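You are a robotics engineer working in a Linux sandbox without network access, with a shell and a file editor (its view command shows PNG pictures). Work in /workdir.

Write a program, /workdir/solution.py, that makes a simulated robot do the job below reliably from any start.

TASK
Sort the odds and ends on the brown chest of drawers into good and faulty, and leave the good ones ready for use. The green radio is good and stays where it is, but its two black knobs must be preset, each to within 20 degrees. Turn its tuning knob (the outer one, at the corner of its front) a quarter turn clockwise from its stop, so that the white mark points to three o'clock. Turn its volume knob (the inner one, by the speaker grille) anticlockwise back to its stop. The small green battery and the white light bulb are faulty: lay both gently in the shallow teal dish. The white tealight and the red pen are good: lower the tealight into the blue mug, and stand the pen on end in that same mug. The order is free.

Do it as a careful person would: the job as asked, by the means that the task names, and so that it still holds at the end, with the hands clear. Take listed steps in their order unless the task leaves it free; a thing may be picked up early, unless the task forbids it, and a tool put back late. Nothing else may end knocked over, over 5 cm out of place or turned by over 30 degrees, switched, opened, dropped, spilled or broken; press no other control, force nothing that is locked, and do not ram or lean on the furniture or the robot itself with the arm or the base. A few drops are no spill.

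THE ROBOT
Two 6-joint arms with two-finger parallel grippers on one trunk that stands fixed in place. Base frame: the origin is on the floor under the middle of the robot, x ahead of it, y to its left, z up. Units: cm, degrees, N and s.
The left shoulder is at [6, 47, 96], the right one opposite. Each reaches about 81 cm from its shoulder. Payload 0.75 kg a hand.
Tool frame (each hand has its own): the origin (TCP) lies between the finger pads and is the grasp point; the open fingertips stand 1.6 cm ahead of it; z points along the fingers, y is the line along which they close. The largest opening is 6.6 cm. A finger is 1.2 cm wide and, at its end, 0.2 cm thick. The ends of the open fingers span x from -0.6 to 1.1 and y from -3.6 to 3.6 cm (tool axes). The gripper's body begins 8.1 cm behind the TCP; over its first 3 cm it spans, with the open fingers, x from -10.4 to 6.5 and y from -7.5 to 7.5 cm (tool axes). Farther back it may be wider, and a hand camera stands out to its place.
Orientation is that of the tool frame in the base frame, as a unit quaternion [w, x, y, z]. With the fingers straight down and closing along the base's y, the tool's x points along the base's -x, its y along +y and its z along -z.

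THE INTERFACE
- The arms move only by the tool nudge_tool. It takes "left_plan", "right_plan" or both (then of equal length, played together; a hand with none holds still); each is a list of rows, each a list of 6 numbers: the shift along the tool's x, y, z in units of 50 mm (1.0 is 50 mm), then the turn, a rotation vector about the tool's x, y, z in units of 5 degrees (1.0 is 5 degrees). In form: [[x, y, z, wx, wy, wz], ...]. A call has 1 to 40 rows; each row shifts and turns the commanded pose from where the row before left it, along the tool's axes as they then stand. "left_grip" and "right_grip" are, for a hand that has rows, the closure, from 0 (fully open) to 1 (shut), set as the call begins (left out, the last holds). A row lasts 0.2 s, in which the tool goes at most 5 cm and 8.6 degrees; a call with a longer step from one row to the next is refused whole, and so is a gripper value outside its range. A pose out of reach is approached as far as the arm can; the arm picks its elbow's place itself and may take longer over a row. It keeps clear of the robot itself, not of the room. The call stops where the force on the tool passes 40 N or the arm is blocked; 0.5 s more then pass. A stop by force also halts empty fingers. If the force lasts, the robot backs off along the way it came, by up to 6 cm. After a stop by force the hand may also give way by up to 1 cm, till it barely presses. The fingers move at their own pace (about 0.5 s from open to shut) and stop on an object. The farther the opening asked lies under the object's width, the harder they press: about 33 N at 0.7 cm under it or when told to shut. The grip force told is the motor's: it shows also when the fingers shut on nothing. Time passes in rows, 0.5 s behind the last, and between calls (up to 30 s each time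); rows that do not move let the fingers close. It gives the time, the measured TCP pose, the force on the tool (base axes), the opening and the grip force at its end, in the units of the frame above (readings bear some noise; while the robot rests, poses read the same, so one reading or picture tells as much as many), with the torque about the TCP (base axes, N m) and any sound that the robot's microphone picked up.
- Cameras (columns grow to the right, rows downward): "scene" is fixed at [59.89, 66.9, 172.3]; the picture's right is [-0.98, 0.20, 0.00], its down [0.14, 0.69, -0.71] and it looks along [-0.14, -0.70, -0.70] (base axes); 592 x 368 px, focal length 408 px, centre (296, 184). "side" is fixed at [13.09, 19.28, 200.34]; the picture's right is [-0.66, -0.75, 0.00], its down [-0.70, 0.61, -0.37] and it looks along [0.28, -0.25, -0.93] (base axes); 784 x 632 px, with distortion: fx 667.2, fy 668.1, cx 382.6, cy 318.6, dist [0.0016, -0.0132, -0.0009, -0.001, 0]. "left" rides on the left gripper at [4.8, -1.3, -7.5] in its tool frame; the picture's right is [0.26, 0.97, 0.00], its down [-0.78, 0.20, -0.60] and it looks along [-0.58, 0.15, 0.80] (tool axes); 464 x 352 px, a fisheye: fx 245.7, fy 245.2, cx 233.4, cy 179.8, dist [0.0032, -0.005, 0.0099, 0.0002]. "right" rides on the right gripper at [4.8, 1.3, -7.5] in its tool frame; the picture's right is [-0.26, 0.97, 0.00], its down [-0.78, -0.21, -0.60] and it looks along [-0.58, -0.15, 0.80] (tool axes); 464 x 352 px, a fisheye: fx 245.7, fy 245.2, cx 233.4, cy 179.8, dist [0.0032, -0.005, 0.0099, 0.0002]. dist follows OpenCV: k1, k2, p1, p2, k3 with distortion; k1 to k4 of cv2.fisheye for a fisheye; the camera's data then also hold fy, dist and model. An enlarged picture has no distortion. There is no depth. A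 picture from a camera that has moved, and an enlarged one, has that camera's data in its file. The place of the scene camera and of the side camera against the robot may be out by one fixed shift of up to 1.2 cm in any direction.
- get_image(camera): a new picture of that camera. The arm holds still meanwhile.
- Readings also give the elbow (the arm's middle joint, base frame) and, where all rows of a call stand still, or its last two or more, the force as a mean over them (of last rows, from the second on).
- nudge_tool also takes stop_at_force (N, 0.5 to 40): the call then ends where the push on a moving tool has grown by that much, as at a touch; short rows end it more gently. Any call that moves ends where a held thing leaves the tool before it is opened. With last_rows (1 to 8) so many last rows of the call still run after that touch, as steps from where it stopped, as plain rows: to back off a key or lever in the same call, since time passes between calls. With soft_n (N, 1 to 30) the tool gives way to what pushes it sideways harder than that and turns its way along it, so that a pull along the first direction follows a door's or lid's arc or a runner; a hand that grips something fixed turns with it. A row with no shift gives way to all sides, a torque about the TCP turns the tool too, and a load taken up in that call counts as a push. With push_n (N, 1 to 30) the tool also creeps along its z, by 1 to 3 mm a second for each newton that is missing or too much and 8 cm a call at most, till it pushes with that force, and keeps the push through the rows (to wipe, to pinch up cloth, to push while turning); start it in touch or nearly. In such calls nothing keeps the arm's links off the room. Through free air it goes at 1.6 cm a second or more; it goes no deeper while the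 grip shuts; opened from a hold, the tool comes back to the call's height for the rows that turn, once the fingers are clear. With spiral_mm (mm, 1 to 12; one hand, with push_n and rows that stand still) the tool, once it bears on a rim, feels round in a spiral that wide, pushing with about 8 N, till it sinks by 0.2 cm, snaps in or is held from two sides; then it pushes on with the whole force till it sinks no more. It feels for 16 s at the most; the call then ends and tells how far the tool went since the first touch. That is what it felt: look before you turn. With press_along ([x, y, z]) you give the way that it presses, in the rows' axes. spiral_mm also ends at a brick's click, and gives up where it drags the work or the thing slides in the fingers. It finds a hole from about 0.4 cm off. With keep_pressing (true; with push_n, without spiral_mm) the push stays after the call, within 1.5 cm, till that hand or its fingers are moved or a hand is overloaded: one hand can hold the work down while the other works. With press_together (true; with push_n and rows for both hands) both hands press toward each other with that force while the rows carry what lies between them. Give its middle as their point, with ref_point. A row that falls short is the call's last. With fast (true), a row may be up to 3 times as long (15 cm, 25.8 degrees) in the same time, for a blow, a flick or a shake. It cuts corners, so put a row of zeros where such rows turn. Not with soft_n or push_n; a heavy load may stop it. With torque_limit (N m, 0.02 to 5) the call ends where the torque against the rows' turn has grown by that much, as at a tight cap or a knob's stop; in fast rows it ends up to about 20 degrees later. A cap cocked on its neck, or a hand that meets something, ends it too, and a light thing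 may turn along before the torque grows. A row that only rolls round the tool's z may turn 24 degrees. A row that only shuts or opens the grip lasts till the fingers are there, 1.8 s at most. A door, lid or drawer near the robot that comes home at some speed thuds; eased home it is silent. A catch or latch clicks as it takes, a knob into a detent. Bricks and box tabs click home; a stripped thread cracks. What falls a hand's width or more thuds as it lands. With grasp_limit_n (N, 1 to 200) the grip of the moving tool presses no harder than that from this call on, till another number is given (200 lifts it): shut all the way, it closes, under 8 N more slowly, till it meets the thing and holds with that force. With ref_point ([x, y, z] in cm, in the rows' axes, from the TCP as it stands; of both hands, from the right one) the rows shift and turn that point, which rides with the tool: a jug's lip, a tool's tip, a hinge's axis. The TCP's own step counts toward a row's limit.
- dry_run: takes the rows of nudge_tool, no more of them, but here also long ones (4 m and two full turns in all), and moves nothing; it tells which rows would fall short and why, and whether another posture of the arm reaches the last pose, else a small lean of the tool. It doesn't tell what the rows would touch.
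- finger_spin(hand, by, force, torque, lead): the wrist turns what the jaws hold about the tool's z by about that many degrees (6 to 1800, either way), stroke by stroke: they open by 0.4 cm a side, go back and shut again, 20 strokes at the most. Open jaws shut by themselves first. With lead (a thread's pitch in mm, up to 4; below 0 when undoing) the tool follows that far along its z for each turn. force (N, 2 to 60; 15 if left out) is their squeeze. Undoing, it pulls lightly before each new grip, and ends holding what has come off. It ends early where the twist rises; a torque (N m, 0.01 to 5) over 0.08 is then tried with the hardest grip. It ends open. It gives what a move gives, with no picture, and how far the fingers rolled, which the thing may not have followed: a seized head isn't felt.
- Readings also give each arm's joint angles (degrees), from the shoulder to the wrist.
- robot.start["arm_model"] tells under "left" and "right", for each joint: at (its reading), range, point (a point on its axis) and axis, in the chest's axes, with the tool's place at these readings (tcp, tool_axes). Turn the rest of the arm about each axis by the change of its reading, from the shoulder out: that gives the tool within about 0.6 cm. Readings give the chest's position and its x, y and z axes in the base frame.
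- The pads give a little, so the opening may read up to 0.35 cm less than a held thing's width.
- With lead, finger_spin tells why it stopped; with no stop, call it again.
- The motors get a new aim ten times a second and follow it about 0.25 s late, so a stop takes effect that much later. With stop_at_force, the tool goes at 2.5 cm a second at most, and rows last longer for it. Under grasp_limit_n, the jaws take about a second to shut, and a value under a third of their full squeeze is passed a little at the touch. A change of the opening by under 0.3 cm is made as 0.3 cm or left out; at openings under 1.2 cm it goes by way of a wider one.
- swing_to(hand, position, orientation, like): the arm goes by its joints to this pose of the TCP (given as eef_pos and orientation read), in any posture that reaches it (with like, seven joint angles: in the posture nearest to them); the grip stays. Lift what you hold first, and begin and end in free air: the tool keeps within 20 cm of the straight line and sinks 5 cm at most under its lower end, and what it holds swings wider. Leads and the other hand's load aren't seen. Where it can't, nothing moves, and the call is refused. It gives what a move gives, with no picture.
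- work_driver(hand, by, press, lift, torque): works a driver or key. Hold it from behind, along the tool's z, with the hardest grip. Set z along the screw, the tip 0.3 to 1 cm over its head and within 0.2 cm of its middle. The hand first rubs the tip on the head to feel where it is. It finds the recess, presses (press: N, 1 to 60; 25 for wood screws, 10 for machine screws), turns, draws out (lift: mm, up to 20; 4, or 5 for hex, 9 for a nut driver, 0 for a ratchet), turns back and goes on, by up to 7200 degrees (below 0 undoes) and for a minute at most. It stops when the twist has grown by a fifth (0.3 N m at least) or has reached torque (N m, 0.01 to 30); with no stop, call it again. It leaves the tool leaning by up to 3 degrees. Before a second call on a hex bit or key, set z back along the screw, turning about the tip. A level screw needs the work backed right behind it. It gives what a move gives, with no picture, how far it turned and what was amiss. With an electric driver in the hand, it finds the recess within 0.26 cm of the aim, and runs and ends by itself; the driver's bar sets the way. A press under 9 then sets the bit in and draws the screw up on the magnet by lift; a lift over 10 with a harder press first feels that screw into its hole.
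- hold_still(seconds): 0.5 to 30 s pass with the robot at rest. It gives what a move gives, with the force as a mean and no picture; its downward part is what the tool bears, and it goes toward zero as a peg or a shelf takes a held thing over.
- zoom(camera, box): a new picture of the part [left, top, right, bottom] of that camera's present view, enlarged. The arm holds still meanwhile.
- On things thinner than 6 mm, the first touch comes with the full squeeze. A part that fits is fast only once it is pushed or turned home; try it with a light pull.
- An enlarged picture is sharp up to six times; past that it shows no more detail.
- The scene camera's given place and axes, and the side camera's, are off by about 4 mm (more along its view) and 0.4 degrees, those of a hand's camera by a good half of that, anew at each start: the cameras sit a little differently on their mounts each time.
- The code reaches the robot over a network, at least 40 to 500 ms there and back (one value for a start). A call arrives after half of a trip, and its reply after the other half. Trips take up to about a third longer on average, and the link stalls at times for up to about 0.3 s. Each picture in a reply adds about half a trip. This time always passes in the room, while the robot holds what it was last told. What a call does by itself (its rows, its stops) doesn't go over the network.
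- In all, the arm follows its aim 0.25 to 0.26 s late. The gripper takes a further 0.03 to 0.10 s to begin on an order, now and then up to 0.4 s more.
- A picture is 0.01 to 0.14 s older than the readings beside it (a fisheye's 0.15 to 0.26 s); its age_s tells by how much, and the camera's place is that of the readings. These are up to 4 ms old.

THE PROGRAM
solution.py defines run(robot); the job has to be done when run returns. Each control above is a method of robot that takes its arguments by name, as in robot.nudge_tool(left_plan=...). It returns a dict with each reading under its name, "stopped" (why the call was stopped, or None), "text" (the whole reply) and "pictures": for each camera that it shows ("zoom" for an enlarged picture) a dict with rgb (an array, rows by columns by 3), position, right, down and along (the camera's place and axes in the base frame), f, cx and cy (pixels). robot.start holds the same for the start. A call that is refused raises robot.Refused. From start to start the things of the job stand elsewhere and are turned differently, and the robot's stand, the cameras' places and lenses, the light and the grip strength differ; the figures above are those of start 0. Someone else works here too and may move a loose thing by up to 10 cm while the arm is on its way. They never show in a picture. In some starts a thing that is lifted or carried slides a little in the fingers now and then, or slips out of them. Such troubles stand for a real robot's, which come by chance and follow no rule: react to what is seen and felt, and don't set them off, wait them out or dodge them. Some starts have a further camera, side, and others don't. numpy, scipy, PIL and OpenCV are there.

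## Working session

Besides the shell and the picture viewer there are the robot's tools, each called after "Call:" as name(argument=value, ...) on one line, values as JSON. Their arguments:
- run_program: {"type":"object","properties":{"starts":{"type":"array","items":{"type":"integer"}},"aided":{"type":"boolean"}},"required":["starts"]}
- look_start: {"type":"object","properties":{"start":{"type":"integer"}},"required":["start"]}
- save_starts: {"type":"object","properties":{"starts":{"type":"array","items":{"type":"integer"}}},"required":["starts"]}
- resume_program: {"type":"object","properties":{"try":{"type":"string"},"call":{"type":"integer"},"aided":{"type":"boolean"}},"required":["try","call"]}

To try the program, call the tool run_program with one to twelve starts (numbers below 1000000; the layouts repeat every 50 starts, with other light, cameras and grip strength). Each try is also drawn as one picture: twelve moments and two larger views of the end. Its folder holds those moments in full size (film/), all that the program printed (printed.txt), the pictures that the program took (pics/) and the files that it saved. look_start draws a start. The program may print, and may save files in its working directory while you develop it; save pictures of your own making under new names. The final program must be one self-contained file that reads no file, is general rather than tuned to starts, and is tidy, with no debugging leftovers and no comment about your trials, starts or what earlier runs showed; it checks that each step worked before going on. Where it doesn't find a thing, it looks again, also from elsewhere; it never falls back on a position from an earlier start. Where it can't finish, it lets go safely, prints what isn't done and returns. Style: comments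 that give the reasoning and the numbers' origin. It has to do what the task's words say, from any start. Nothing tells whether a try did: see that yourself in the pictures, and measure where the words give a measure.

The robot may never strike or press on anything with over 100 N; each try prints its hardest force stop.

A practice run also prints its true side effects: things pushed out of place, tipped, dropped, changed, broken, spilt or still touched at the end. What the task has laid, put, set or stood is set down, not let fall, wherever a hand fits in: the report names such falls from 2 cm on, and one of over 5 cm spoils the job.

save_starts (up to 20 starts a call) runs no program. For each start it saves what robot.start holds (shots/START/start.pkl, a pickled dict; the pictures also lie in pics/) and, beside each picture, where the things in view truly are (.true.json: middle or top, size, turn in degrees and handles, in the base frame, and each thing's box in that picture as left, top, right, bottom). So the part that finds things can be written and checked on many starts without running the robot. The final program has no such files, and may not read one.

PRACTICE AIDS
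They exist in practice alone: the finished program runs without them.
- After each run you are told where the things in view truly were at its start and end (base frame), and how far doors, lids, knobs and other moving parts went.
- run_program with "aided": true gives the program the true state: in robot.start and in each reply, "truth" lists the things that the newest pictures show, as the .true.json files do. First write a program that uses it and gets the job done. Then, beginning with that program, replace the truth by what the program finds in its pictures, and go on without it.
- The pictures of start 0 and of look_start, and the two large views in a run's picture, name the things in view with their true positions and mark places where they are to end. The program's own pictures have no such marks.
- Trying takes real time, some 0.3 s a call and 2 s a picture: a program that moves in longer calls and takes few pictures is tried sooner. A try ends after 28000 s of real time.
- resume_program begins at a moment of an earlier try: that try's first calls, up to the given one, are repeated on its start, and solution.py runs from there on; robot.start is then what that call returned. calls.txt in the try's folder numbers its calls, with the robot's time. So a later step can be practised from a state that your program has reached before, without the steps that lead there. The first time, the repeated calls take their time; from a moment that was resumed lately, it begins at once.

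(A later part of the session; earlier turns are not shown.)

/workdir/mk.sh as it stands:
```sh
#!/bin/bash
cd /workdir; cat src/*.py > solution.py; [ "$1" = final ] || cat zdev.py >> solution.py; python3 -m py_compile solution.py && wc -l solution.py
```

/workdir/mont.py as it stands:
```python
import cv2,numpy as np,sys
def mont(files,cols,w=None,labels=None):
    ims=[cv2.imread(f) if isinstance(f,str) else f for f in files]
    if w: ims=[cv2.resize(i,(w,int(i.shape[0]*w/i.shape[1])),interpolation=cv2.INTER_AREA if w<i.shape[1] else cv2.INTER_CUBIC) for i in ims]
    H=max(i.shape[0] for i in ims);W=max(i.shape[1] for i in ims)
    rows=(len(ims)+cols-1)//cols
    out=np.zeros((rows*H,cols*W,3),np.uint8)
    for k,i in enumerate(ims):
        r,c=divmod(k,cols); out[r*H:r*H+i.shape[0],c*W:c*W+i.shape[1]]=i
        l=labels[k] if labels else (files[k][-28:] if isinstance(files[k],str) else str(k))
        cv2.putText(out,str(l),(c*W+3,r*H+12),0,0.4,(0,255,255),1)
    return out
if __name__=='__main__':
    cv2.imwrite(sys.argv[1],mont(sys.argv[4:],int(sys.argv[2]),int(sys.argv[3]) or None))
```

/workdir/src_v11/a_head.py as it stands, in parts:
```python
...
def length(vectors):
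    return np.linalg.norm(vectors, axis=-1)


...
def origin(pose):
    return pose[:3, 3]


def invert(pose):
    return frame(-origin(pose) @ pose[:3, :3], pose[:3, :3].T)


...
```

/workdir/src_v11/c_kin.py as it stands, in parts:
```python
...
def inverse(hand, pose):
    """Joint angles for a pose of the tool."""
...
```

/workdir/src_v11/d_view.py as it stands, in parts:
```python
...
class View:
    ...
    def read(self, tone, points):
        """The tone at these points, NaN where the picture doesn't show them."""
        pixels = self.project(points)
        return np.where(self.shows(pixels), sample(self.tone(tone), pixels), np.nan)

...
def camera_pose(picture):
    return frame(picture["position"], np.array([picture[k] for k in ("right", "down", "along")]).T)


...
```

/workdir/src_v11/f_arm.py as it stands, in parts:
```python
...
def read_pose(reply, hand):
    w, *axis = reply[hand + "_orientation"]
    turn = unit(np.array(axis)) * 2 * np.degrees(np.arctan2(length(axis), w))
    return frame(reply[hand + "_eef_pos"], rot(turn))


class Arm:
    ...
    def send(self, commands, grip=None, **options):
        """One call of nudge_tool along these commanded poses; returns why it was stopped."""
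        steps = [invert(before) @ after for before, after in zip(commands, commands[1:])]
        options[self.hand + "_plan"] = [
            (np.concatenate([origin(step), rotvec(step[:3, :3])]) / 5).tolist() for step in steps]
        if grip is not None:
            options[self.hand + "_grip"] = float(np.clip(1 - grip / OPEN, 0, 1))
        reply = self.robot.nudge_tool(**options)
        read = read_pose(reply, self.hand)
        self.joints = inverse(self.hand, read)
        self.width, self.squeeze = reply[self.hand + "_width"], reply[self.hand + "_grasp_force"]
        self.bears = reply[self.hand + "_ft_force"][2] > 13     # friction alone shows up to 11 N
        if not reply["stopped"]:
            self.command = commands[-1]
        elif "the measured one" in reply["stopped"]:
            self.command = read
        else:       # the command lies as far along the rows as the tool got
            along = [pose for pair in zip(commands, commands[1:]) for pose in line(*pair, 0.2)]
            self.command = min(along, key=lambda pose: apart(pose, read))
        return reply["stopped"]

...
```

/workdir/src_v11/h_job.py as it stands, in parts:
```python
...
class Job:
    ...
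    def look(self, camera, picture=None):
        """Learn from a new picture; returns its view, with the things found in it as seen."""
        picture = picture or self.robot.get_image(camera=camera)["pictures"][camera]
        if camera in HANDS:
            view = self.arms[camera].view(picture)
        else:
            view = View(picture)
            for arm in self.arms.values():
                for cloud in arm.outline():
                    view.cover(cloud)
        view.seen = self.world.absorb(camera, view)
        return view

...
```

Call:
run_program(starts=[20,21,22,23,24,25,26,27,28,29])

```text
start 20: the program ran to its end; ended at 445 s after 203 calls; force stops 0; side effects: none; picture: runs/022_start20/film.png
truly, at the start (base frame, cm): radio tuning knob middle [53.1, -2.9, 91.6], turned to 0.0 degrees (shut 0.0, open 270.0); radio volume knob middle [53.1, 1.8, 91.6], turned to 90.0 degrees (shut 0.0, open 270.0); aa battery middle [41.3, -3.6, 86.7], turned -83.0 degrees; teal dish middle [60.6, -24.8, 87.6], turned -47.0 degrees; light bulb middle [39.3, -25.3, 88.9], turned -94.0 degrees; tealight middle [30.6, 9.3, 86.8], turned 179.0 degrees; mug middle [58.5, 30.6, 90.7], turned 62.0 degrees; pen middle [42.5, 21.1, 86.5], turned -127.0 degrees; mug top [57.7, 29.0, 86.7], turned 62.0 degrees; radio middle [58.2, 7.0, 95.6], turned -90.0 degrees; coaster middle [36.0, 36.0, 86.3], turned 0.0 degrees; top chest drawer middle [42.9, 3.0, 73.2], slid to 0.0 (shut 0.0, open 33.3)
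truly, at the end (base frame, cm): radio tuning knob middle [52.9, -2.8, 91.6], turned to 89.9 degrees (shut 0.0, open 270.0); radio volume knob middle [52.9, 1.8, 91.6], turned to 0.0 degrees (shut 0.0, open 270.0); aa battery middle [58.4, -22.6, 87.3], turned -135.0 degrees; teal dish middle [60.6, -24.8, 87.6], turned -47.0 degrees; light bulb middle [61.5, -24.7, 89.5], turned -106.0 degrees; tealight middle [58.0, 29.1, 87.5], turned 45.0 degrees; mug middle [58.5, 30.5, 90.7], turned 62.0 degrees; pen middle [58.3, 29.5, 92.6], turned 37.0 degrees; mug top [57.7, 28.9, 86.7], turned 62.0 degrees; coaster middle [36.0, 36.0, 86.3], turned 0.0 degrees; teaspoon middle [40.0, -53.0, 80.7], turned 10.0 degrees; dial middle [62.0, -52.0, 84.8], turned to 0.0 degrees (shut 0.0, open 355.0)
truly, parts that move: radio tuning knob turns from 0 (shut) to 270 (open) degrees: 0 at the start, 0 to 91.3 on the way, 89.9 at the end; radio volume knob turns from 0 (shut) to 270 (open) degrees: 90 at the start, -0 to 90.1 on the way, 0 at the end; top chest drawer slides from 0 (shut) to 333 (open) mm: 0 at the start, 0 to 0 on the way, 0 at the end; dial turns from 0 (shut) to 355 (open) degrees: 0 at the start, 0 to 0 on the way, 0 at the end; second chest drawer slides from 0 (shut) to 333 (open) mm: 0 at the start, 0 to 0 on the way, 0 at the end
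All done.

start 21: the program ran to its end; ended at 488 s after 206 calls; force stops 0; side effects: none; picture: runs/022_start21/film.png
truly, at the start (base frame, cm): radio tuning knob middle [53.1, -7.9, 91.6], turned to 0.0 degrees (shut 0.0, open 270.0); radio volume knob middle [53.1, -3.2, 91.6], turned to 90.0 degrees (shut 0.0, open 270.0); aa battery middle [47.6, -15.2, 86.7], turned -118.0 degrees; teal dish middle [58.8, -28.6, 87.6], turned 23.0 degrees; light bulb middle [34.8, -26.3, 88.9], turned 57.0 degrees; tealight middle [31.3, 4.9, 86.8], turned -4.0 degrees; mug middle [56.9, 23.6, 90.7], turned 173.0 degrees; pen middle [32.2, 16.4, 86.5], turned -69.0 degrees; coaster middle [36.0, 31.0, 86.3], turned 0.0 degrees; radio middle [58.2, 2.0, 95.6], turned -90.0 degrees; teaspoon middle [40.0, -58.0, 80.7], turned 10.0 degrees
truly, at the end (base frame, cm): radio tuning knob middle [53.0, -7.9, 91.6], turned to 89.9 degrees (shut 0.0, open 270.0); radio volume knob middle [53.0, -3.2, 91.6], turned to 0.0 degrees (shut 0.0, open 270.0); aa battery middle [58.8, -31.7, 87.3], turned -180.0 degrees; teal dish middle [58.8, -28.6, 87.6], turned 23.0 degrees; light bulb middle [58.4, -27.9, 89.5], turned 28.0 degrees; tealight middle [59.1, 22.8, 87.5], turned 24.0 degrees; mug middle [57.0, 23.7, 90.7], turned 172.0 degrees; pen middle [57.0, 25.4, 93.7], turned -50.0 degrees; coaster middle [36.0, 31.0, 86.3], turned 0.0 degrees; teaspoon middle [40.0, -58.0, 80.7], turned 10.0 degrees
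truly, parts that move: radio tuning knob turns from 0 (shut) to 270 (open) degrees: 0 at the start, 0 to 89.9 on the way, 89.9 at the end; radio volume knob turns from 0 (shut) to 270 (open) degrees: 90 at the start, 0 to 90.5 on the way, 0 at the end; top chest drawer slides from 0 (shut) to 333 (open) mm: 0 at the start, 0 to 0 on the way, 0 at the end; dial turns from 0 (shut) to 355 (open) degrees: 0 at the start, 0 to 0 on the way, 0 at the end; second chest drawer slides from 0 (shut) to 333 (open) mm: 0 at the start, 0 to 0 on the way, 0 at the end
All done.

start 22: the program ran to its end; ended at 438 s after 198 calls; force stops 0; side effects: none; picture: runs/022_start22/film.png
truly, at the start (base frame, cm): radio tuning knob middle [53.1, -7.9, 91.6], turned to 0.0 degrees (shut 0.0, open 270.0); radio volume knob middle [53.1, -3.2, 91.6], turned to 90.0 degrees (shut 0.0, open 270.0); aa battery middle [39.2, -20.1, 86.7], turned -7.0 degrees; teal dish middle [55.3, -31.7, 87.6], turned 3.0 degrees; light bulb middle [38.8, -27.6, 88.9], turned 0.0 degrees; tealight middle [47.3, 5.0, 86.8], turned -32.0 degrees; mug middle [48.4, 29.2, 90.7], turned -69.0 degrees; pen middle [34.3, 12.2, 86.5], turned 142.0 degrees; mug top [47.8, 30.9, 86.7], turned -69.0 degrees; coaster middle [36.0, 31.0, 86.3], turned 0.0 degrees; radio middle [58.2, 2.0, 95.6], turned -90.0 degrees; top chest drawer middle [42.9, -2.0, 73.2], slid to 0.0 (shut 0.0, open 33.3)
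truly, at the end (base frame, cm): radio tuning knob middle [53.0, -7.8, 91.6], turned to 89.8 degrees (shut 0.0, open 270.0); radio volume knob middle [53.0, -3.1, 91.6], turned to 0.0 degrees (shut 0.0, open 270.0); aa battery middle [55.6, -35.3, 87.3], turned 14.0 degrees; teal dish middle [55.3, -31.7, 87.6], turned 3.0 degrees; light bulb middle [54.8, -31.1, 89.5], turned 29.0 degrees; tealight middle [47.3, 32.2, 87.5], turned 86.0 degrees; mug middle [48.4, 29.2, 90.7], turned -69.0 degrees; pen middle [47.6, 28.1, 93.8], turned -87.0 degrees; mug top [47.8, 30.9, 86.7], turned -69.0 degrees; coaster middle [36.0, 31.0, 86.3], turned 0.0 degrees; teaspoon middle [40.0, -58.0, 80.7], turned 10.0 degrees
truly, parts that move: radio tuning knob turns from 0 (shut) to 270 (open) degrees: 0 at the start, 0 to 89.8 on the way, 89.8 at the end; radio volume knob turns from 0 (shut) to 270 (open) degrees: 90 at the start, -0 to 91 on the way, 0 at the end; top chest drawer slides from 0 (shut) to 333 (open) mm: 0 at the start, 0 to 0 on the way, 0 at the end; dial turns from 0 (shut) to 355 (open) degrees: 0 at the start, 0 to 0 on the way, 0 at the end; second chest drawer slides from 0 (shut) to 333 (open) mm: 0 at the start, 0 to 0 on the way, 0 at the end
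All done.

start 23: the program ran to its end; ended at 485 s after 196 calls; force stops 0; side effects: none; picture: runs/022_start23/film.png
truly, at the start (base frame, cm): radio tuning knob middle [53.1, -7.9, 91.6], turned to 0.0 degrees (shut 0.0, open 270.0); radio volume knob middle [53.1, -3.2, 91.6], turned to 90.0 degrees (shut 0.0, open 270.0); aa battery middle [33.3, -5.3, 86.7], turned 62.0 degrees; teal dish middle [54.3, -32.3, 87.6], turned 124.0 degrees; light bulb middle [34.3, -23.2, 88.9], turned -150.0 degrees; tealight middle [43.8, 3.6, 86.8], turned 15.0 degrees; mug middle [51.2, 25.3, 90.7], turned 116.0 degrees; pen middle [39.9, 12.5, 86.5], turned -166.0 degrees; mug top [52.0, 23.7, 86.7], turned 116.0 degrees; radio middle [58.2, 2.0, 95.6], turned -90.0 degrees; coaster middle [36.0, 31.0, 86.3], turned 0.0 degrees; teaspoon middle [40.0, -58.0, 80.7], turned 10.0 degrees; top chest drawer middle [42.9, -2.0, 73.2], slid to 0.0 (shut 0.0, open 33.3)
truly, at the end (base frame, cm): radio tuning knob middle [53.0, -7.9, 91.6], turned to 90.0 degrees (shut 0.0, open 270.0); radio volume knob middle [53.0, -3.2, 91.6], turned to -0.0 degrees (shut 0.0, open 270.0); aa battery middle [53.7, -34.7, 87.3], turned 1.0 degrees; teal dish middle [54.3, -32.3, 87.6], turned 124.0 degrees; light bulb middle [54.5, -31.7, 89.5], turned 164.0 degrees; tealight middle [51.0, 24.4, 87.5], turned 25.0 degrees; mug middle [51.2, 25.3, 90.7], turned 116.0 degrees; pen middle [54.5, 23.9, 93.5], turned 31.0 degrees; mug top [52.0, 23.7, 86.7], turned 116.0 degrees; coaster middle [36.0, 31.0, 86.3], turned 0.0 degrees; teaspoon middle [40.0, -58.0, 80.7], turned 10.0 degrees
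truly, parts that move: radio tuning knob turns from 0 (shut) to 270 (open) degrees: 0 at the start, 0 to 90 on the way, 90 at the end; radio volume knob turns from 0 (shut) to 270 (open) degrees: 90 at the start, -0 to 90.6 on the way, -0 at the end; top chest drawer slides from 0 (shut) to 333 (open) mm: 0 at the start, 0 to 0 on the way, 0 at the end; dial turns from 0 (shut) to 355 (open) degrees: 0 at the start, 0 to 0 on the way, 0 at the end; second chest drawer slides from 0 (shut) to 333 (open) mm: 0 at the start, 0 to 0 on the way, 0 at the end
All done.

start 24: the program ran to its end; ended at 474 s after 213 calls; force stops 0; side effects: none; picture: runs/022_start24/film.png
truly, at the start (base frame, cm): radio tuning knob middle [53.1, -7.9, 91.6], turned to 0.0 degrees (shut 0.0, open 270.0); radio volume knob middle [53.1, -3.2, 91.6], turned to 90.0 degrees (shut 0.0, open 270.0); aa battery middle [33.9, -7.0, 86.7], turned 169.0 degrees; teal dish middle [54.7, -31.6, 87.6], turned 153.0 degrees; light bulb middle [37.0, -21.7, 88.9], turned -49.0 degrees; tealight middle [41.7, 7.3, 86.8], turned -70.0 degrees; mug middle [50.9, 24.3, 90.7], turned 63.0 degrees; pen middle [35.6, 20.6, 86.5], turned 32.0 degrees; mug top [50.1, 22.7, 86.7], turned 63.0 degrees; coaster middle [36.0, 31.0, 86.3], turned 0.0 degrees; radio middle [58.2, 2.0, 95.6], turned -90.0 degrees
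truly, at the end (base frame, cm): radio tuning knob middle [53.2, -7.7, 91.6], turned to 89.9 degrees (shut 0.0, open 270.0); radio volume knob middle [53.2, -3.0, 91.6], turned to 0.0 degrees (shut 0.0, open 270.0); aa battery middle [52.9, -34.5, 87.3], turned 150.0 degrees; teal dish middle [54.7, -31.6, 87.6], turned 153.0 degrees; light bulb middle [55.6, -31.4, 89.5], turned 119.0 degrees; tealight middle [50.1, 22.8, 87.5], turned -50.0 degrees; mug middle [50.9, 24.3, 90.7], turned 63.0 degrees; pen middle [52.4, 20.8, 93.7], turned 142.0 degrees; mug top [50.1, 22.7, 86.7], turned 63.0 degrees; coaster middle [36.0, 31.0, 86.3], turned 0.0 degrees; teaspoon middle [40.0, -58.0, 80.7], turned 10.0 degrees
truly, parts that move: radio tuning knob turns from 0 (shut) to 270 (open) degrees: 0 at the start, 0 to 90.1 on the way, 89.9 at the end; radio volume knob turns from 0 (shut) to 270 (open) degrees: 90 at the start, -0 to 90.6 on the way, 0 at the end; top chest drawer slides from 0 (shut) to 333 (open) mm: 0 at the start, 0 to 0 on the way, 0 at the end; dial turns from 0 (shut) to 355 (open) degrees: 0 at the start, 0 to 0 on the way, 0 at the end
Trouble: the pen has been moved.
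All done.

start 25: the program ran to its end; ended at 454 s after 204 calls; force stops 0; side effects: none; picture: runs/022_start25/film.png
truly, at the start (base frame, cm): radio tuning knob middle [53.1, -7.9, 91.6], turned to 0.0 degrees (shut 0.0, open 270.0); radio volume knob middle [53.1, -3.2, 91.6], turned to 90.0 degrees (shut 0.0, open 270.0); aa battery middle [34.5, -10.0, 86.7], turned 175.0 degrees; teal dish middle [57.4, -34.7, 87.6], turned 98.0 degrees; light bulb middle [33.3, -18.9, 88.9], turned 35.0 degrees; tealight middle [34.8, -3.2, 86.8], turned 114.0 degrees; mug middle [60.2, 25.6, 90.7], turned 1.0 degrees; pen middle [42.2, 7.7, 86.5], turned 128.0 degrees; mug top [58.4, 25.6, 86.7], turned 1.0 degrees; radio middle [58.2, 2.0, 95.6], turned -90.0 degrees; coaster middle [36.0, 31.0, 86.3], turned 0.0 degrees; radio cord middle [66.9, -13.0, 90.1]; radio plug middle [67.0, -13.0, 88.1], turned 0.0 degrees; top chest drawer middle [42.9, -2.0, 73.2], slid to 0.0 (shut 0.0, open 33.3)
truly, at the end (base frame, cm): radio tuning knob middle [53.0, -7.9, 91.6], turned to 89.9 degrees (shut 0.0, open 270.0); radio volume knob middle [53.0, -3.2, 91.6], turned to 0.0 degrees (shut 0.0, open 270.0); aa battery middle [57.9, -32.1, 87.3], turned -180.0 degrees; teal dish middle [57.4, -34.7, 87.6], turned 98.0 degrees; light bulb middle [57.0, -35.5, 89.5], turned -15.0 degrees; tealight middle [59.1, 25.6, 87.5], turned 173.0 degrees; mug middle [60.2, 25.6, 90.7], turned 1.0 degrees; pen middle [55.6, 25.4, 93.7], turned -170.0 degrees; mug top [58.4, 25.6, 86.7], turned 1.0 degrees; coaster middle [36.0, 31.0, 86.3], turned 0.0 degrees; teaspoon middle [40.0, -58.0, 80.7], turned 10.0 degrees
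truly, parts that move: radio tuning knob turns from 0 (shut) to 270 (open) degrees: 0 at the start, 0 to 89.9 on the way, 89.9 at the end; radio volume knob turns from 0 (shut) to 270 (open) degrees: 90 at the start, 0 to 91.6 on the way, 0 at the end; top chest drawer slides from 0 (shut) to 333 (open) mm: 0 at the start, 0 to 0 on the way, 0 at the end; dial turns from 0 (shut) to 355 (open) degrees: 0 at the start, 0 to 0 on the way, 0 at the end; second chest drawer slides from 0 (shut) to 333 (open) mm: 0 at the start, 0 to 0 on the way, 0 at the end
All done.

start 26: the program ran to its end; ended at 442 s after 193 calls; force stops 0; side effects: none; picture: runs/022_start26/film.png
truly, at the start (base frame, cm): radio tuning knob middle [53.1, -2.9, 91.6], turned to 0.0 degrees (shut 0.0, open 270.0); radio volume knob middle [53.1, 1.8, 91.6], turned to 90.0 degrees (shut 0.0, open 270.0); aa battery middle [30.7, -8.1, 86.7], turned 123.0 degrees; teal dish middle [55.8, -18.4, 87.6], turned -7.0 degrees; light bulb middle [31.6, -25.7, 88.9], turned -18.0 degrees; tealight middle [38.4, 4.5, 86.8], turned 11.0 degrees; mug middle [48.8, 26.0, 90.7], turned 0.0 degrees; pen middle [44.8, 10.9, 86.5], turned 18.0 degrees; mug top [47.0, 26.0, 86.7], turned 0.0 degrees; coaster middle [36.0, 36.0, 86.3], turned 0.0 degrees; radio middle [58.2, 7.0, 95.6], turned -90.0 degrees; teaspoon middle [40.0, -53.0, 80.7], turned 10.0 degrees; lid middle [62.0, -75.0, 90.7], turned -90.0 degrees
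truly, at the end (base frame, cm): radio tuning knob middle [53.1, -2.9, 91.6], turned to 89.9 degrees (shut 0.0, open 270.0); radio volume knob middle [53.1, 1.8, 91.6], turned to 0.7 degrees (shut 0.0, open 270.0); aa battery middle [52.7, -18.5, 87.3], turned 76.0 degrees; teal dish middle [55.8, -18.4, 87.6], turned -7.0 degrees; light bulb middle [56.6, -17.9, 89.5], turned -76.0 degrees; tealight middle [46.7, 26.0, 87.5], turned 23.0 degrees; mug middle [48.8, 26.0, 90.7], turned 0.0 degrees; pen middle [49.0, 24.0, 93.7], turned 145.0 degrees; mug top [47.0, 26.0, 86.7], turned 0.0 degrees; coaster middle [36.0, 36.0, 86.3], turned 0.0 degrees; teaspoon middle [40.0, -53.0, 80.7], turned 10.0 degrees
truly, parts that move: radio tuning knob turns from 0 (shut) to 270 (open) degrees: 0 at the start, 0 to 91.7 on the way, 89.9 at the end; radio volume knob turns from 0 (shut) to 270 (open) degrees: 90 at the start, 0.7 to 90.8 on the way, 0.7 at the end; dial turns from 0 (shut) to 355 (open) degrees: 0 at the start, 0 to 0 on the way, 0 at the end; top chest drawer slides from 0 (shut) to 333 (open) mm: 0 at the start, 0 to 0 on the way, 0 at the end; second chest drawer slides from 0 (shut) to 333 (open) mm: 0 at the start, 0 to 0 on the way, 0 at the end
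All done.

start 27: the program ran to its end; ended at 519 s after 243 calls; force stops 4, the hardest at 40 N; side effects: none; picture: runs/022_start27/film.png
truly, at the start (base frame, cm): radio tuning knob middle [58.1, -7.9, 91.6], turned to 0.0 degrees (shut 0.0, open 270.0); radio volume knob middle [58.1, -3.2, 91.6], turned to 90.0 degrees (shut 0.0, open 270.0); aa battery middle [46.2, -2.9, 86.7], turned -5.0 degrees; teal dish middle [63.2, -34.5, 87.6], turned 157.0 degrees; light bulb middle [37.3, -20.0, 88.9], turned -68.0 degrees; tealight middle [36.3, -6.9, 86.8], turned 146.0 degrees; mug middle [57.4, 30.5, 90.7], turned 141.0 degrees; pen middle [46.6, 7.6, 86.5], turned 20.0 degrees; mug top [58.8, 29.4, 86.7], turned 141.0 degrees; coaster middle [41.0, 31.0, 86.3], turned 0.0 degrees; radio middle [63.2, 2.0, 95.6], turned -90.0 degrees
truly, at the end (base frame, cm): radio tuning knob middle [58.1, -7.9, 91.6], turned to 90.0 degrees (shut 0.0, open 270.0); radio volume knob middle [58.1, -3.2, 91.6], turned to 0.2 degrees (shut 0.0, open 270.0); aa battery middle [64.1, -31.6, 87.3], turned -30.0 degrees; teal dish middle [63.2, -34.6, 87.6], turned 157.0 degrees; light bulb middle [63.4, -35.3, 89.5], turned 179.0 degrees; tealight middle [59.8, 28.4, 87.5], turned -176.0 degrees; mug middle [57.4, 30.5, 90.7], turned 141.0 degrees; pen middle [56.8, 31.2, 93.7], turned -35.0 degrees; mug top [58.8, 29.4, 86.7], turned 141.0 degrees; coaster middle [41.0, 31.0, 86.3], turned 0.0 degrees; teaspoon middle [45.0, -58.0, 80.7], turned 10.0 degrees
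truly, parts that move: radio tuning knob turns from 0 (shut) to 270 (open) degrees: 0 at the start, 0 to 92 on the way, 90 at the end; radio volume knob turns from 0 (shut) to 270 (open) degrees: 90 at the start, 0.2 to 90.8 on the way, 0.2 at the end; top chest drawer slides from 0 (shut) to 333 (open) mm: 0 at the start, 0 to 0 on the way, 0 at the end; second chest drawer slides from 0 (shut) to 333 (open) mm: 0 at the start, 0 to 0 on the way, 0 at the end; dial turns from 0 (shut) to 355 (open) degrees: 0 at the start, 0 to 0 on the way, 0 at the end
Trouble: the tealight isn't where it was.
Trouble: the left arm was stopped: stopped in row 3 (left hand): the force on the tool passed its limit at 40 N (the readings are from after the stop); the commanded pose is now the measured one.
Trouble: the left arm was stopped: stopped in row 3 (left hand): the force on the tool passed its limit at 40 N (the readings are from after the stop); the commanded pose is now the measured one.
Trouble: the left arm was stopped: stopped in row 3 (left hand): the force on the tool passed its limit at 40 N (the readings are from after the stop); the commanded pose is now the measured one.
Trouble: the left arm was stopped: stopped in row 5 (left hand): the force on the tool passed its limit at 40 N (the readings are from after the stop); the commanded pose is now the measured one.
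All done.

start 28: the program ran to its end; ended at 465 s after 213 calls; force stops 0; side effects: none; picture: runs/022_start28/film.png
truly, at the start (base frame, cm): radio tuning knob middle [53.1, -7.9, 91.6], turned to 0.0 degrees (shut 0.0, open 270.0); radio volume knob middle [53.1, -3.2, 91.6], turned to 90.0 degrees (shut 0.0, open 270.0); aa battery middle [43.4, -3.2, 86.7], turned 7.0 degrees; teal dish middle [49.4, -29.2, 87.6], turned 139.0 degrees; light bulb middle [31.4, -24.2, 88.9], turned -78.0 degrees; tealight middle [35.6, -10.4, 86.8], turned 165.0 degrees; mug middle [49.1, 25.0, 90.7], turned -136.0 degrees; pen middle [35.6, 18.3, 86.5], turned -58.0 degrees; mug top [50.4, 26.2, 86.7], turned -136.0 degrees; coaster middle [36.0, 31.0, 86.3], turned 0.0 degrees; radio middle [58.2, 2.0, 95.6], turned -90.0 degrees
truly, at the end (base frame, cm): radio tuning knob middle [53.1, -7.8, 91.6], turned to 90.0 degrees (shut 0.0, open 270.0); radio volume knob middle [53.1, -3.2, 91.6], turned to 0.2 degrees (shut 0.0, open 270.0); aa battery middle [48.0, -32.3, 87.3], turned -15.0 degrees; teal dish middle [49.4, -29.2, 87.6], turned 139.0 degrees; light bulb middle [50.0, -28.6, 89.5], turned 133.0 degrees; tealight middle [51.1, 25.4, 87.5], turned -163.0 degrees; mug middle [49.1, 24.9, 90.7], turned -136.0 degrees; pen middle [48.7, 28.1, 93.7], turned -44.0 degrees; mug top [50.4, 26.2, 86.7], turned -136.0 degrees; coaster middle [36.0, 31.0, 86.3], turned 0.0 degrees; teaspoon middle [40.0, -58.0, 80.7], turned 10.0 degrees
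truly, parts that move: radio tuning knob turns from 0 (shut) to 270 (open) degrees: 0 at the start, 0 to 90.5 on the way, 90 at the end; radio volume knob turns from 0 (shut) to 270 (open) degrees: 90 at the start, 0.2 to 91 on the way, 0.2 at the end; top chest drawer slides from 0 (shut) to 333 (open) mm: 0 at the start, 0 to 0 on the way, 0 at the end; dial turns from 0 (shut) to 355 (open) degrees: 0 at the start, 0 to 0 on the way, 0 at the end; second chest drawer slides from 0 (shut) to 333 (open) mm: 0 at the start, 0 to 0 on the way, 0 at the end
Trouble: the pen isn't where it was.
All done.

start 29: the program ran to its end; ended at 418 s after 193 calls; force stops 0; side effects: none; picture: runs/022_start29/film.png
truly, at the start (base frame, cm): radio tuning knob middle [53.1, -2.9, 91.6], turned to 0.0 degrees (shut 0.0, open 270.0); radio volume knob middle [53.1, 1.8, 91.6], turned to 90.0 degrees (shut 0.0, open 270.0); aa battery middle [41.8, -13.5, 86.7], turned 150.0 degrees; teal dish middle [54.9, -21.4, 87.6], turned -18.0 degrees; light bulb middle [32.1, -23.4, 88.9], turned -96.0 degrees; tealight middle [40.8, 1.7, 86.8], turned 25.0 degrees; mug middle [61.3, 33.3, 90.7], turned 49.0 degrees; pen middle [34.0, 12.6, 86.5], turned -117.0 degrees; mug top [60.1, 31.9, 86.7], turned 49.0 degrees; radio middle [58.2, 7.0, 95.6], turned -90.0 degrees; coaster middle [36.0, 36.0, 86.3], turned 0.0 degrees; top chest drawer middle [42.9, 3.0, 73.2], slid to 0.0 (shut 0.0, open 33.3)
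truly, at the end (base frame, cm): radio tuning knob middle [53.1, -2.8, 91.6], turned to 89.8 degrees (shut 0.0, open 270.0); radio volume knob middle [53.1, 1.9, 91.6], turned to 0.0 degrees (shut 0.0, open 270.0); aa battery middle [54.2, -18.1, 87.3], turned -164.0 degrees; teal dish middle [54.9, -21.5, 87.6], turned -18.0 degrees; light bulb middle [55.6, -22.1, 89.5], turned -136.0 degrees; tealight middle [60.8, 31.1, 87.5], turned 62.0 degrees; mug middle [61.3, 33.3, 90.7], turned 49.0 degrees; pen middle [57.9, 33.1, 93.6], turned -25.0 degrees; mug top [60.1, 31.9, 86.7], turned 49.0 degrees; coaster middle [36.0, 36.0, 86.3], turned 0.0 degrees; teaspoon middle [40.0, -53.0, 80.7], turned 10.0 degrees; dial middle [62.0, -52.0, 84.8], turned to 0.0 degrees (shut 0.0, open 355.0)
truly, parts that move: radio tuning knob turns from 0 (shut) to 270 (open) degrees: 0 at the start, 0 to 89.8 on the way, 89.8 at the end; radio volume knob turns from 0 (shut) to 270 (open) degrees: 90 at the start, -0 to 92.2 on the way, 0 at the end; top chest drawer slides from 0 (shut) to 333 (open) mm: 0 at the start, 0 to 0 on the way, 0 at the end; dial turns from 0 (shut) to 355 (open) degrees: 0 at the start, 0 to 0 on the way, 0 at the end; second chest drawer slides from 0 (shut) to 333 (open) mm: 0 at the start, 0 to 0 on the way, 0 at the end
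All done.
```

```bash
cd /workdir && ls runs/022_start27 runs/022_start27/film; cat runs/022_start27/calls.txt | awk '{printf "%s:%s ", $1, substr($4,1,1)} END{print ""}'; ls runs/022_start27/pics | tr '\n' ' ' | sed 's/[0-9]*_[a-z]*.json//g'; grep -i stop runs/022_start27/calls.txt | head
```

```text
runs/022_start27:
calls.txt
film
film.png
pics
printed.txt
solution.py

runs/022_start27/film:
00_0s.png
01_24s.png
02_56s.png
03_74s.png
04_100s.png
05_134s.png
06_184s.png
07_227s.png
08_287s.png
09_340s.png
10_427s.png
11_519s.png
1:n 2:n 3:g 4:g 5:n 6:g 7:n 8:g 9:n 10:g 11:n 12:n 13:g 14:n 15:g 16:n 17:g 18:n 19:g 20:n 21:n 22:n 23:g 24:n 25:n 26:n 27:n 28:n 29:n 30:n 31:n 32:n 33:g 34:n 35:g 36:n 37:n 38:g 39:n 40:n 41:n 42:n 43:n 44:n 45:n 46:n 47:g 48:n 49:g 50:n 51:g 52:n 53:n 54:n 55:n 56:n 57:g 58:n 59:g 60:n 61:n 62:g 63:n 64:n 65:n 66:n 67:n 68:n 69:g 70:n 71:n 72:g 73:n 74:n 75:n 76:g 77:n 78:n 79:n 80:g 81:n 82:n 83:g 84:n 85:g 86:n 87:n 88:g 89:n 90:n 91:n 92:n 93:g 94:n 95:n 96:n 97:n 98:n 99:n 100:n 101:g 102:n 103:g 104:n 105:n 106:n 107:n 108:n 109:g 110:n 111:n 112:n 113:g 114:n 115:n 116:n 117:g 118:n 119:g 120:n 121:n 122:n 123:g 124:n 125:n 126:g 127:n 128:n 129:n 130:n 131:n 132:n 133:n 134:n 135:g 136:n 137:g 138:n 139:n 140:g 141:n 142:n 143:n 144:g 145:n 146:n 147:n 148:n 149:n 150:n 151:n 152:n 153:n 154:g 155:n 156:g 157:n 158:g 159:n 160:n 161:n 162:n 163:n 164:n 165:n 166:n 167:g 168:n 169:g 170:n 171:g 172:n 173:n 174:n 175:n 176:n 177:n 178:n 179:n 180:g 181:n 182:g 183:n 184:g 185:n 186:n 187:n 188:n 189:n 190:n 191:n 192:n 193:g 194:n 195:n 196:g 197:n 198:n 199:n 200:n 201:g 202:n 203:n 204:n 205:n 206:n 207:n 208:n 209:n 210:n 211:n 212:n 213:n 214:g 215:n 216:n 217:g 218:n 219:n 220:n 221:n 222:n 223:g 224:g 225:g 226:n 227:n 228:n 229:g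 230:n 231:n 232:n 233:n 234:n 235:n 236:n 237:g 238:n 239:n 240:g 241:n 242:g 243:n 
 000_left.png  000_right.png  000_scene.png  000_side.png  005_scene.png  006_side.png  008_left.png  011_left.png  013_left.png  017_right.png  020_right.png  022_right.png  025_right.png  030_right.png  042_right.png  045_right.png  048_right.png  061_right.png  064_right.png  066_right.png  073_right.png  076_right.png  079_right.png  088_right.png  092_left.png  096_left.png  101_left.png  105_left.png  107_scene.png  111_left.png  116_left.png  125_left.png  128_left.png  134_left.png  139_left.png  143_left.png  146_left.png  150_left.png  153_left.png  163_left.png  166_left.png  170_right.png  174_right.png  185_right.png  187_right.png  189_right.png  199_right.png  202_right.png  204_right.png  214_right.png  216_right.png  218_right.png  228_right.png  232_left.png  237_left.png  250_left.png  254_left.png  260_left.png  261_scene.png  262_side.png  266_left.png  275_left.png  278_right.png  280_right.png 
```

View /workdir/runs/022_start27/film.png

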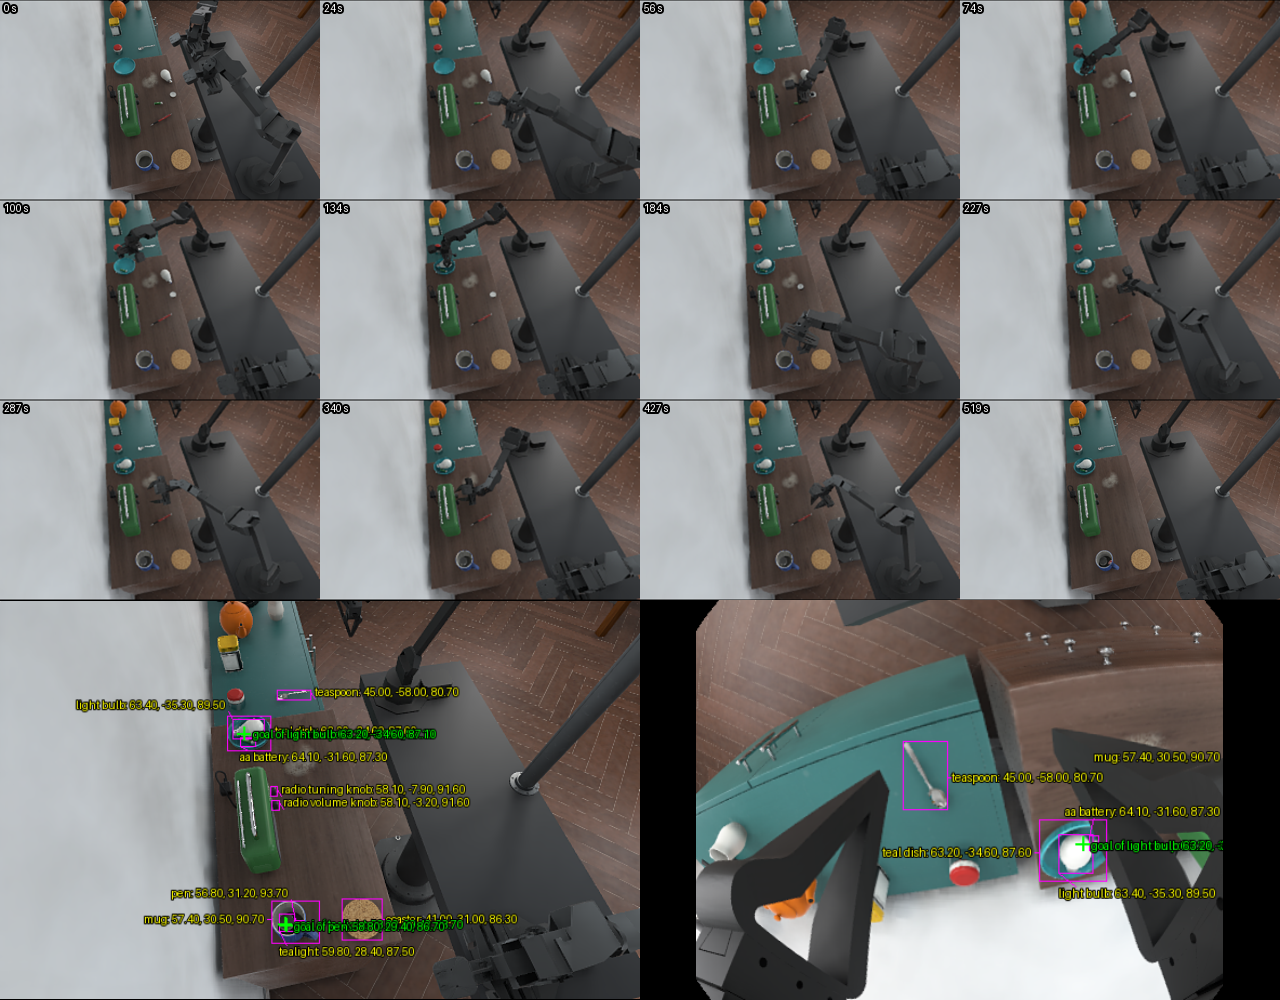

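```bash
cd /workdir && ./mk.sh
```

```text
1821 solution.py
```

Call:
run_program(starts=[27], aided=true)

```text
start 27: the program ran to its end; ended at 447 s after 198 calls; force stops 0; side effects: none; picture: runs/023_start27/film.png
truly, at the start (base frame, cm): radio tuning knob middle [58.1, -7.9, 91.6], turned to 0.0 degrees (shut 0.0, open 270.0); radio volume knob middle [58.1, -3.2, 91.6], turned to 90.0 degrees (shut 0.0, open 270.0); aa battery middle [46.2, -2.9, 86.7], turned -5.0 degrees; teal dish middle [63.2, -34.5, 87.6], turned 157.0 degrees; light bulb middle [37.3, -20.0, 88.9], turned -68.0 degrees; tealight middle [36.3, -6.9, 86.8], turned 146.0 degrees; mug middle [57.4, 30.5, 90.7], turned 141.0 degrees; pen middle [46.6, 7.6, 86.5], turned 20.0 degrees; mug top [58.8, 29.4, 86.7], turned 141.0 degrees; coaster middle [41.0, 31.0, 86.3], turned 0.0 degrees; radio middle [63.2, 2.0, 95.6], turned -90.0 degrees
truly, at the end (base frame, cm): radio tuning knob middle [58.1, -7.9, 91.6], turned to 89.9 degrees (shut 0.0, open 270.0); radio volume knob middle [58.1, -3.2, 91.6], turned to 0.3 degrees (shut 0.0, open 270.0); aa battery middle [64.4, -31.1, 87.3], turned -30.0 degrees; teal dish middle [63.2, -34.5, 87.6], turned 157.0 degrees; light bulb middle [63.5, -35.3, 89.5], turned 179.0 degrees; tealight middle [59.0, 28.9, 87.5], turned 149.0 degrees; mug middle [57.4, 30.5, 90.7], turned 141.0 degrees; pen middle [56.7, 31.3, 93.7], turned -33.0 degrees; mug top [58.8, 29.4, 86.7], turned 141.0 degrees; coaster middle [41.0, 31.0, 86.3], turned 0.0 degrees; teaspoon middle [45.0, -58.0, 80.7], turned 10.0 degrees
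truly, parts that move: radio tuning knob turns from 0 (shut) to 270 (open) degrees: 0 at the start, 0 to 89.9 on the way, 89.9 at the end; radio volume knob turns from 0 (shut) to 270 (open) degrees: 90 at the start, 0.3 to 90.2 on the way, 0.3 at the end; top chest drawer slides from 0 (shut) to 333 (open) mm: 0 at the start, 0 to 0 on the way, 0 at the end; second chest drawer slides from 0 (shut) to 333 (open) mm: 0 at the start, 0 to 0 on the way, 0 at the end; dial turns from 0 (shut) to 355 (open) degrees: 0 at the start, 0 to 0 on the way, 0 at the end
All done.
 199 calls, cpu 27
```

```bash
cd /workdir && sed -n 76,160p runs/022_start27/calls.txt | tr '\n' ';' | sed 's/ s / /g; s/nudge_tool/n/g; s/get_image/IMG/g'; python3 - <<'E'
import cv2,glob
from mont import mont
ims=[]
for k in (101,105,111,116,125,128,134,139,143,146,150,153,163,166,170,174):
    f=glob.glob(f'runs/022_start27/pics/{k:03d}_*.png')[0];im=cv2.imread(f);cv2.putText(im,str(k),(30,345),0,.6,(0,255,255),2);ims.append(im)
cv2.imwrite('v/a.png',mont(ims,4,400))
E
```

```text
76 165.1 IMG;77 166.7 n;78 168.5 n;79 175.1 n;80 175.3 IMG;81 184.4 n;82 185.5 n;83 185.6 IMG;84 191.8 n;85 191.9 IMG;86 202.9 n;87 204.6 n;88 204.7 IMG;89 207.2 n;90 208.5 n;91 209.7 n;92 210.9 n;93 211.0 IMG;94 212.8 n;95 214.1 n;96 215.5 n;97 216.8 n;98 218.0 n;99 219.8 n;100 224.1 n;101 224.2 IMG;102 226.7 n;103 226.8 IMG;104 228.6 n;105 229.9 n;106 232.1 n;107 233.3 n;108 235.5 n;109 235.6 IMG;110 237.3 n;111 238.5 n;112 240.3 n;113 240.5 IMG;114 242.4 n;115 243.7 n;116 245.1 n;117 245.2 IMG;118 253.7 n;119 253.8 IMG;120 256.7 n;121 257.8 n;122 258.8 n;123 258.9 IMG;124 260.9 n;125 262.0 n;126 262.1 IMG;127 264.3 n;128 265.3 n;129 266.6 n;130 267.8 n;131 269.0 n;132 270.2 n;133 273.0 n;134 279.0 n;135 279.1 IMG;136 286.7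 n;137 286.8 IMG;138 295.9 n;139 304.1 n;140 304.3 IMG;141 307.3 n;142 308.7 n;143 309.7 n;144 309.8 IMG;145 311.6 n;146 312.6 n;147 314.2 n;148 316.2 n;149 317.4 n;150 322.7 n;151 323.9 n;152 326.7 n;153 330.9 n;154 331.0 IMG;155 333.9 n;156 334.1 IMG;157 336.4 n;158 336.5 IMG;159 338.2 n;160 339.8 n;
```

View /workdir/v/a.png

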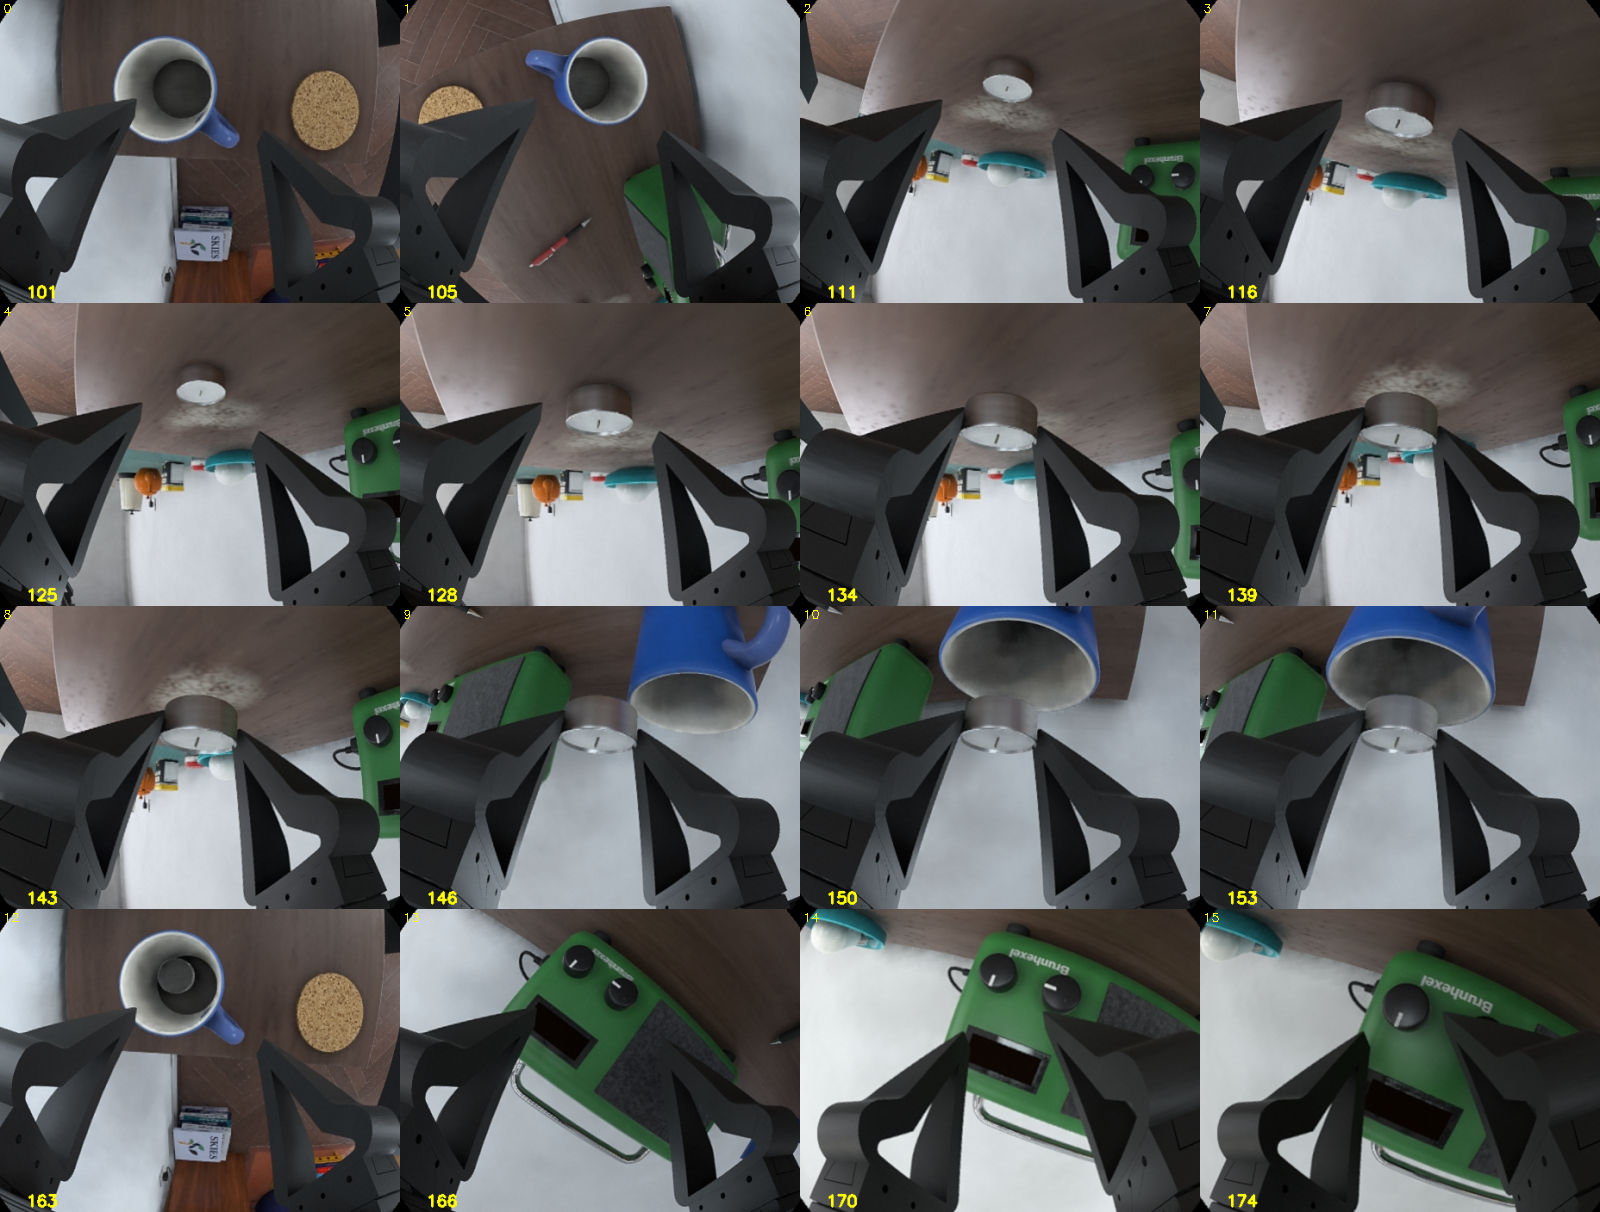

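```bash
cd /workdir && cat > ph3.py <<'E'
exec(open('dev.py').read())
rows=[]
for d in sorted(glob.glob('runs/0[12]*')):
    if not os.path.exists(d+'/log.pkl'):continue
    L=pickle.load(open(d+'/log.pkl','rb'))
    for i,(n,a,r) in enumerate(L):
        if n!='nudge_tool' or isinstance(r,str):continue
        h='left' if 'left_plan' in a else 'right'
        j=inverse(h,read_pose(r,h));F=np.array(r[h+'_ft_force'])
        st=bool(r['stopped'] and 'force' in r['stopped'])
        rows.append((j[2],j[4],length(F),st,len(a[h+'_plan'])))
        if st:print(d[5:],i,h,j.round(),F,len(a[h+'_plan']),r['stopped'][:17])
R=np.array(rows)
for lo,hi in zip([20,33,36,39,42,45,48,52,56,62,70,90],[33,36,39,42,45,48,52,56,62,70,90,170]):
    m=(R[:,0]>=lo)&(R[:,0]<hi)
    if m.any():print(lo,hi,m.sum(),np.percentile(R[m,2],[50,90,99,100]).round(),R[m,3].sum())
E
python3 ph3.py; python3 - <<'E'
exec(open('/workdir/dev.py').read())
s=json.load(open('/workdir/runs/022_start27/pics/000_left.json'));print(s.keys())
L=pickle.load(open('/workdir/runs/023_start27/log.pkl','rb'));st=L[0][2]
m=invert(read_pose(st,'left'))@camera_pose(st['pictures']['left'])
for k in (111,116,125,128,134,139,143,146):
    p=json.load(open(f'/workdir/runs/022_start27/pics/{k}_left.json'));P=camera_pose(p)@invert(m);print(k,origin(P),inverse('left',P))
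E
```

```text
010_start17 151 left [-67.   5. 130.  51.  35. -94.] [ 1.5  2.9 -4.3] 3 stopped in row 1 
010_start7 105 right [ 58.  55.  45. -58.  74.  61.] [-13.1 -23.   -0.7] 5 stopped in row 5 
011_start19 155 left [-69.  11. 121.  49.  42.  84.] [-0.2  0.8 -0.2] 3 stopped in row 1 
015_start303 91 right [  26.   39.   59.   -8.   71. -120.] [2.5 3.9 3.8] 8 stopped in row 8 
015_start303 97 right [  26.   40.   58.   -8.   79. -120.] [16.5  8.1  8.1] 31 stopped in row 29
020_start404 119 right [ 53.  58.  44. -68.  72.  53.] [-5.8 -8.8  0.2] 5 stopped in row 5 
20 33 3 [32. 35. 35. 35.] 0.0
33 36 23 [14. 34. 36. 36.] 0.0
36 39 13 [27. 33. 34. 34.] 0.0
39 42 74 [28. 34. 37. 38.] 0.0
42 45 172 [26. 33. 36. 39.] 1.0
45 48 358 [25. 33. 37. 39.] 1.0
48 52 696 [24. 31. 34. 37.] 0.0
52 56 959 [20. 29. 32. 34.] 0.0
56 62 1687 [14. 26. 31. 38.] 2.0
62 70 1652 [13. 25. 29. 34.] 0.0
70 90 3439 [16. 22. 26. 30.] 0.0
90 170 3707 [12. 17. 21. 27.] 2.0
dict_keys(['position', 'right', 'down', 'along', 'f', 'cx', 'cy', 'fy', 'dist', 'model', 'age_s'])
111 [40.06 -9.94 92.88] [-59.4   42.49  57.8    1.43  42.21   6.14]
116 [ 42.04 -12.33  88.62] [-58.72  54.14  43.59  -0.03  45.8    7.31]
125 [40.25 -9.31 92.69] [-58.59  41.19  60.75  -0.49  40.05  23.19]
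128 [ 41.93 -12.09  88.87] [-58.64  51.88  48.12  -0.26  41.94  23.04]
134 [ 42.71 -13.02  89.71] [-58.62  55.96  38.53   0.31  47.72  21.93]
139 [ 42.78 -13.06  93.44] [-58.58  54.63  34.35   0.27  52.25  21.64]
143 [ 42.85 -12.09  94.27] [-58.    52.53  36.34  -0.23  53.51  21.72]
146 [55.37 25.03 98.74] [-20.5   14.13  94.43 -17.24  33.7   30.41]
```

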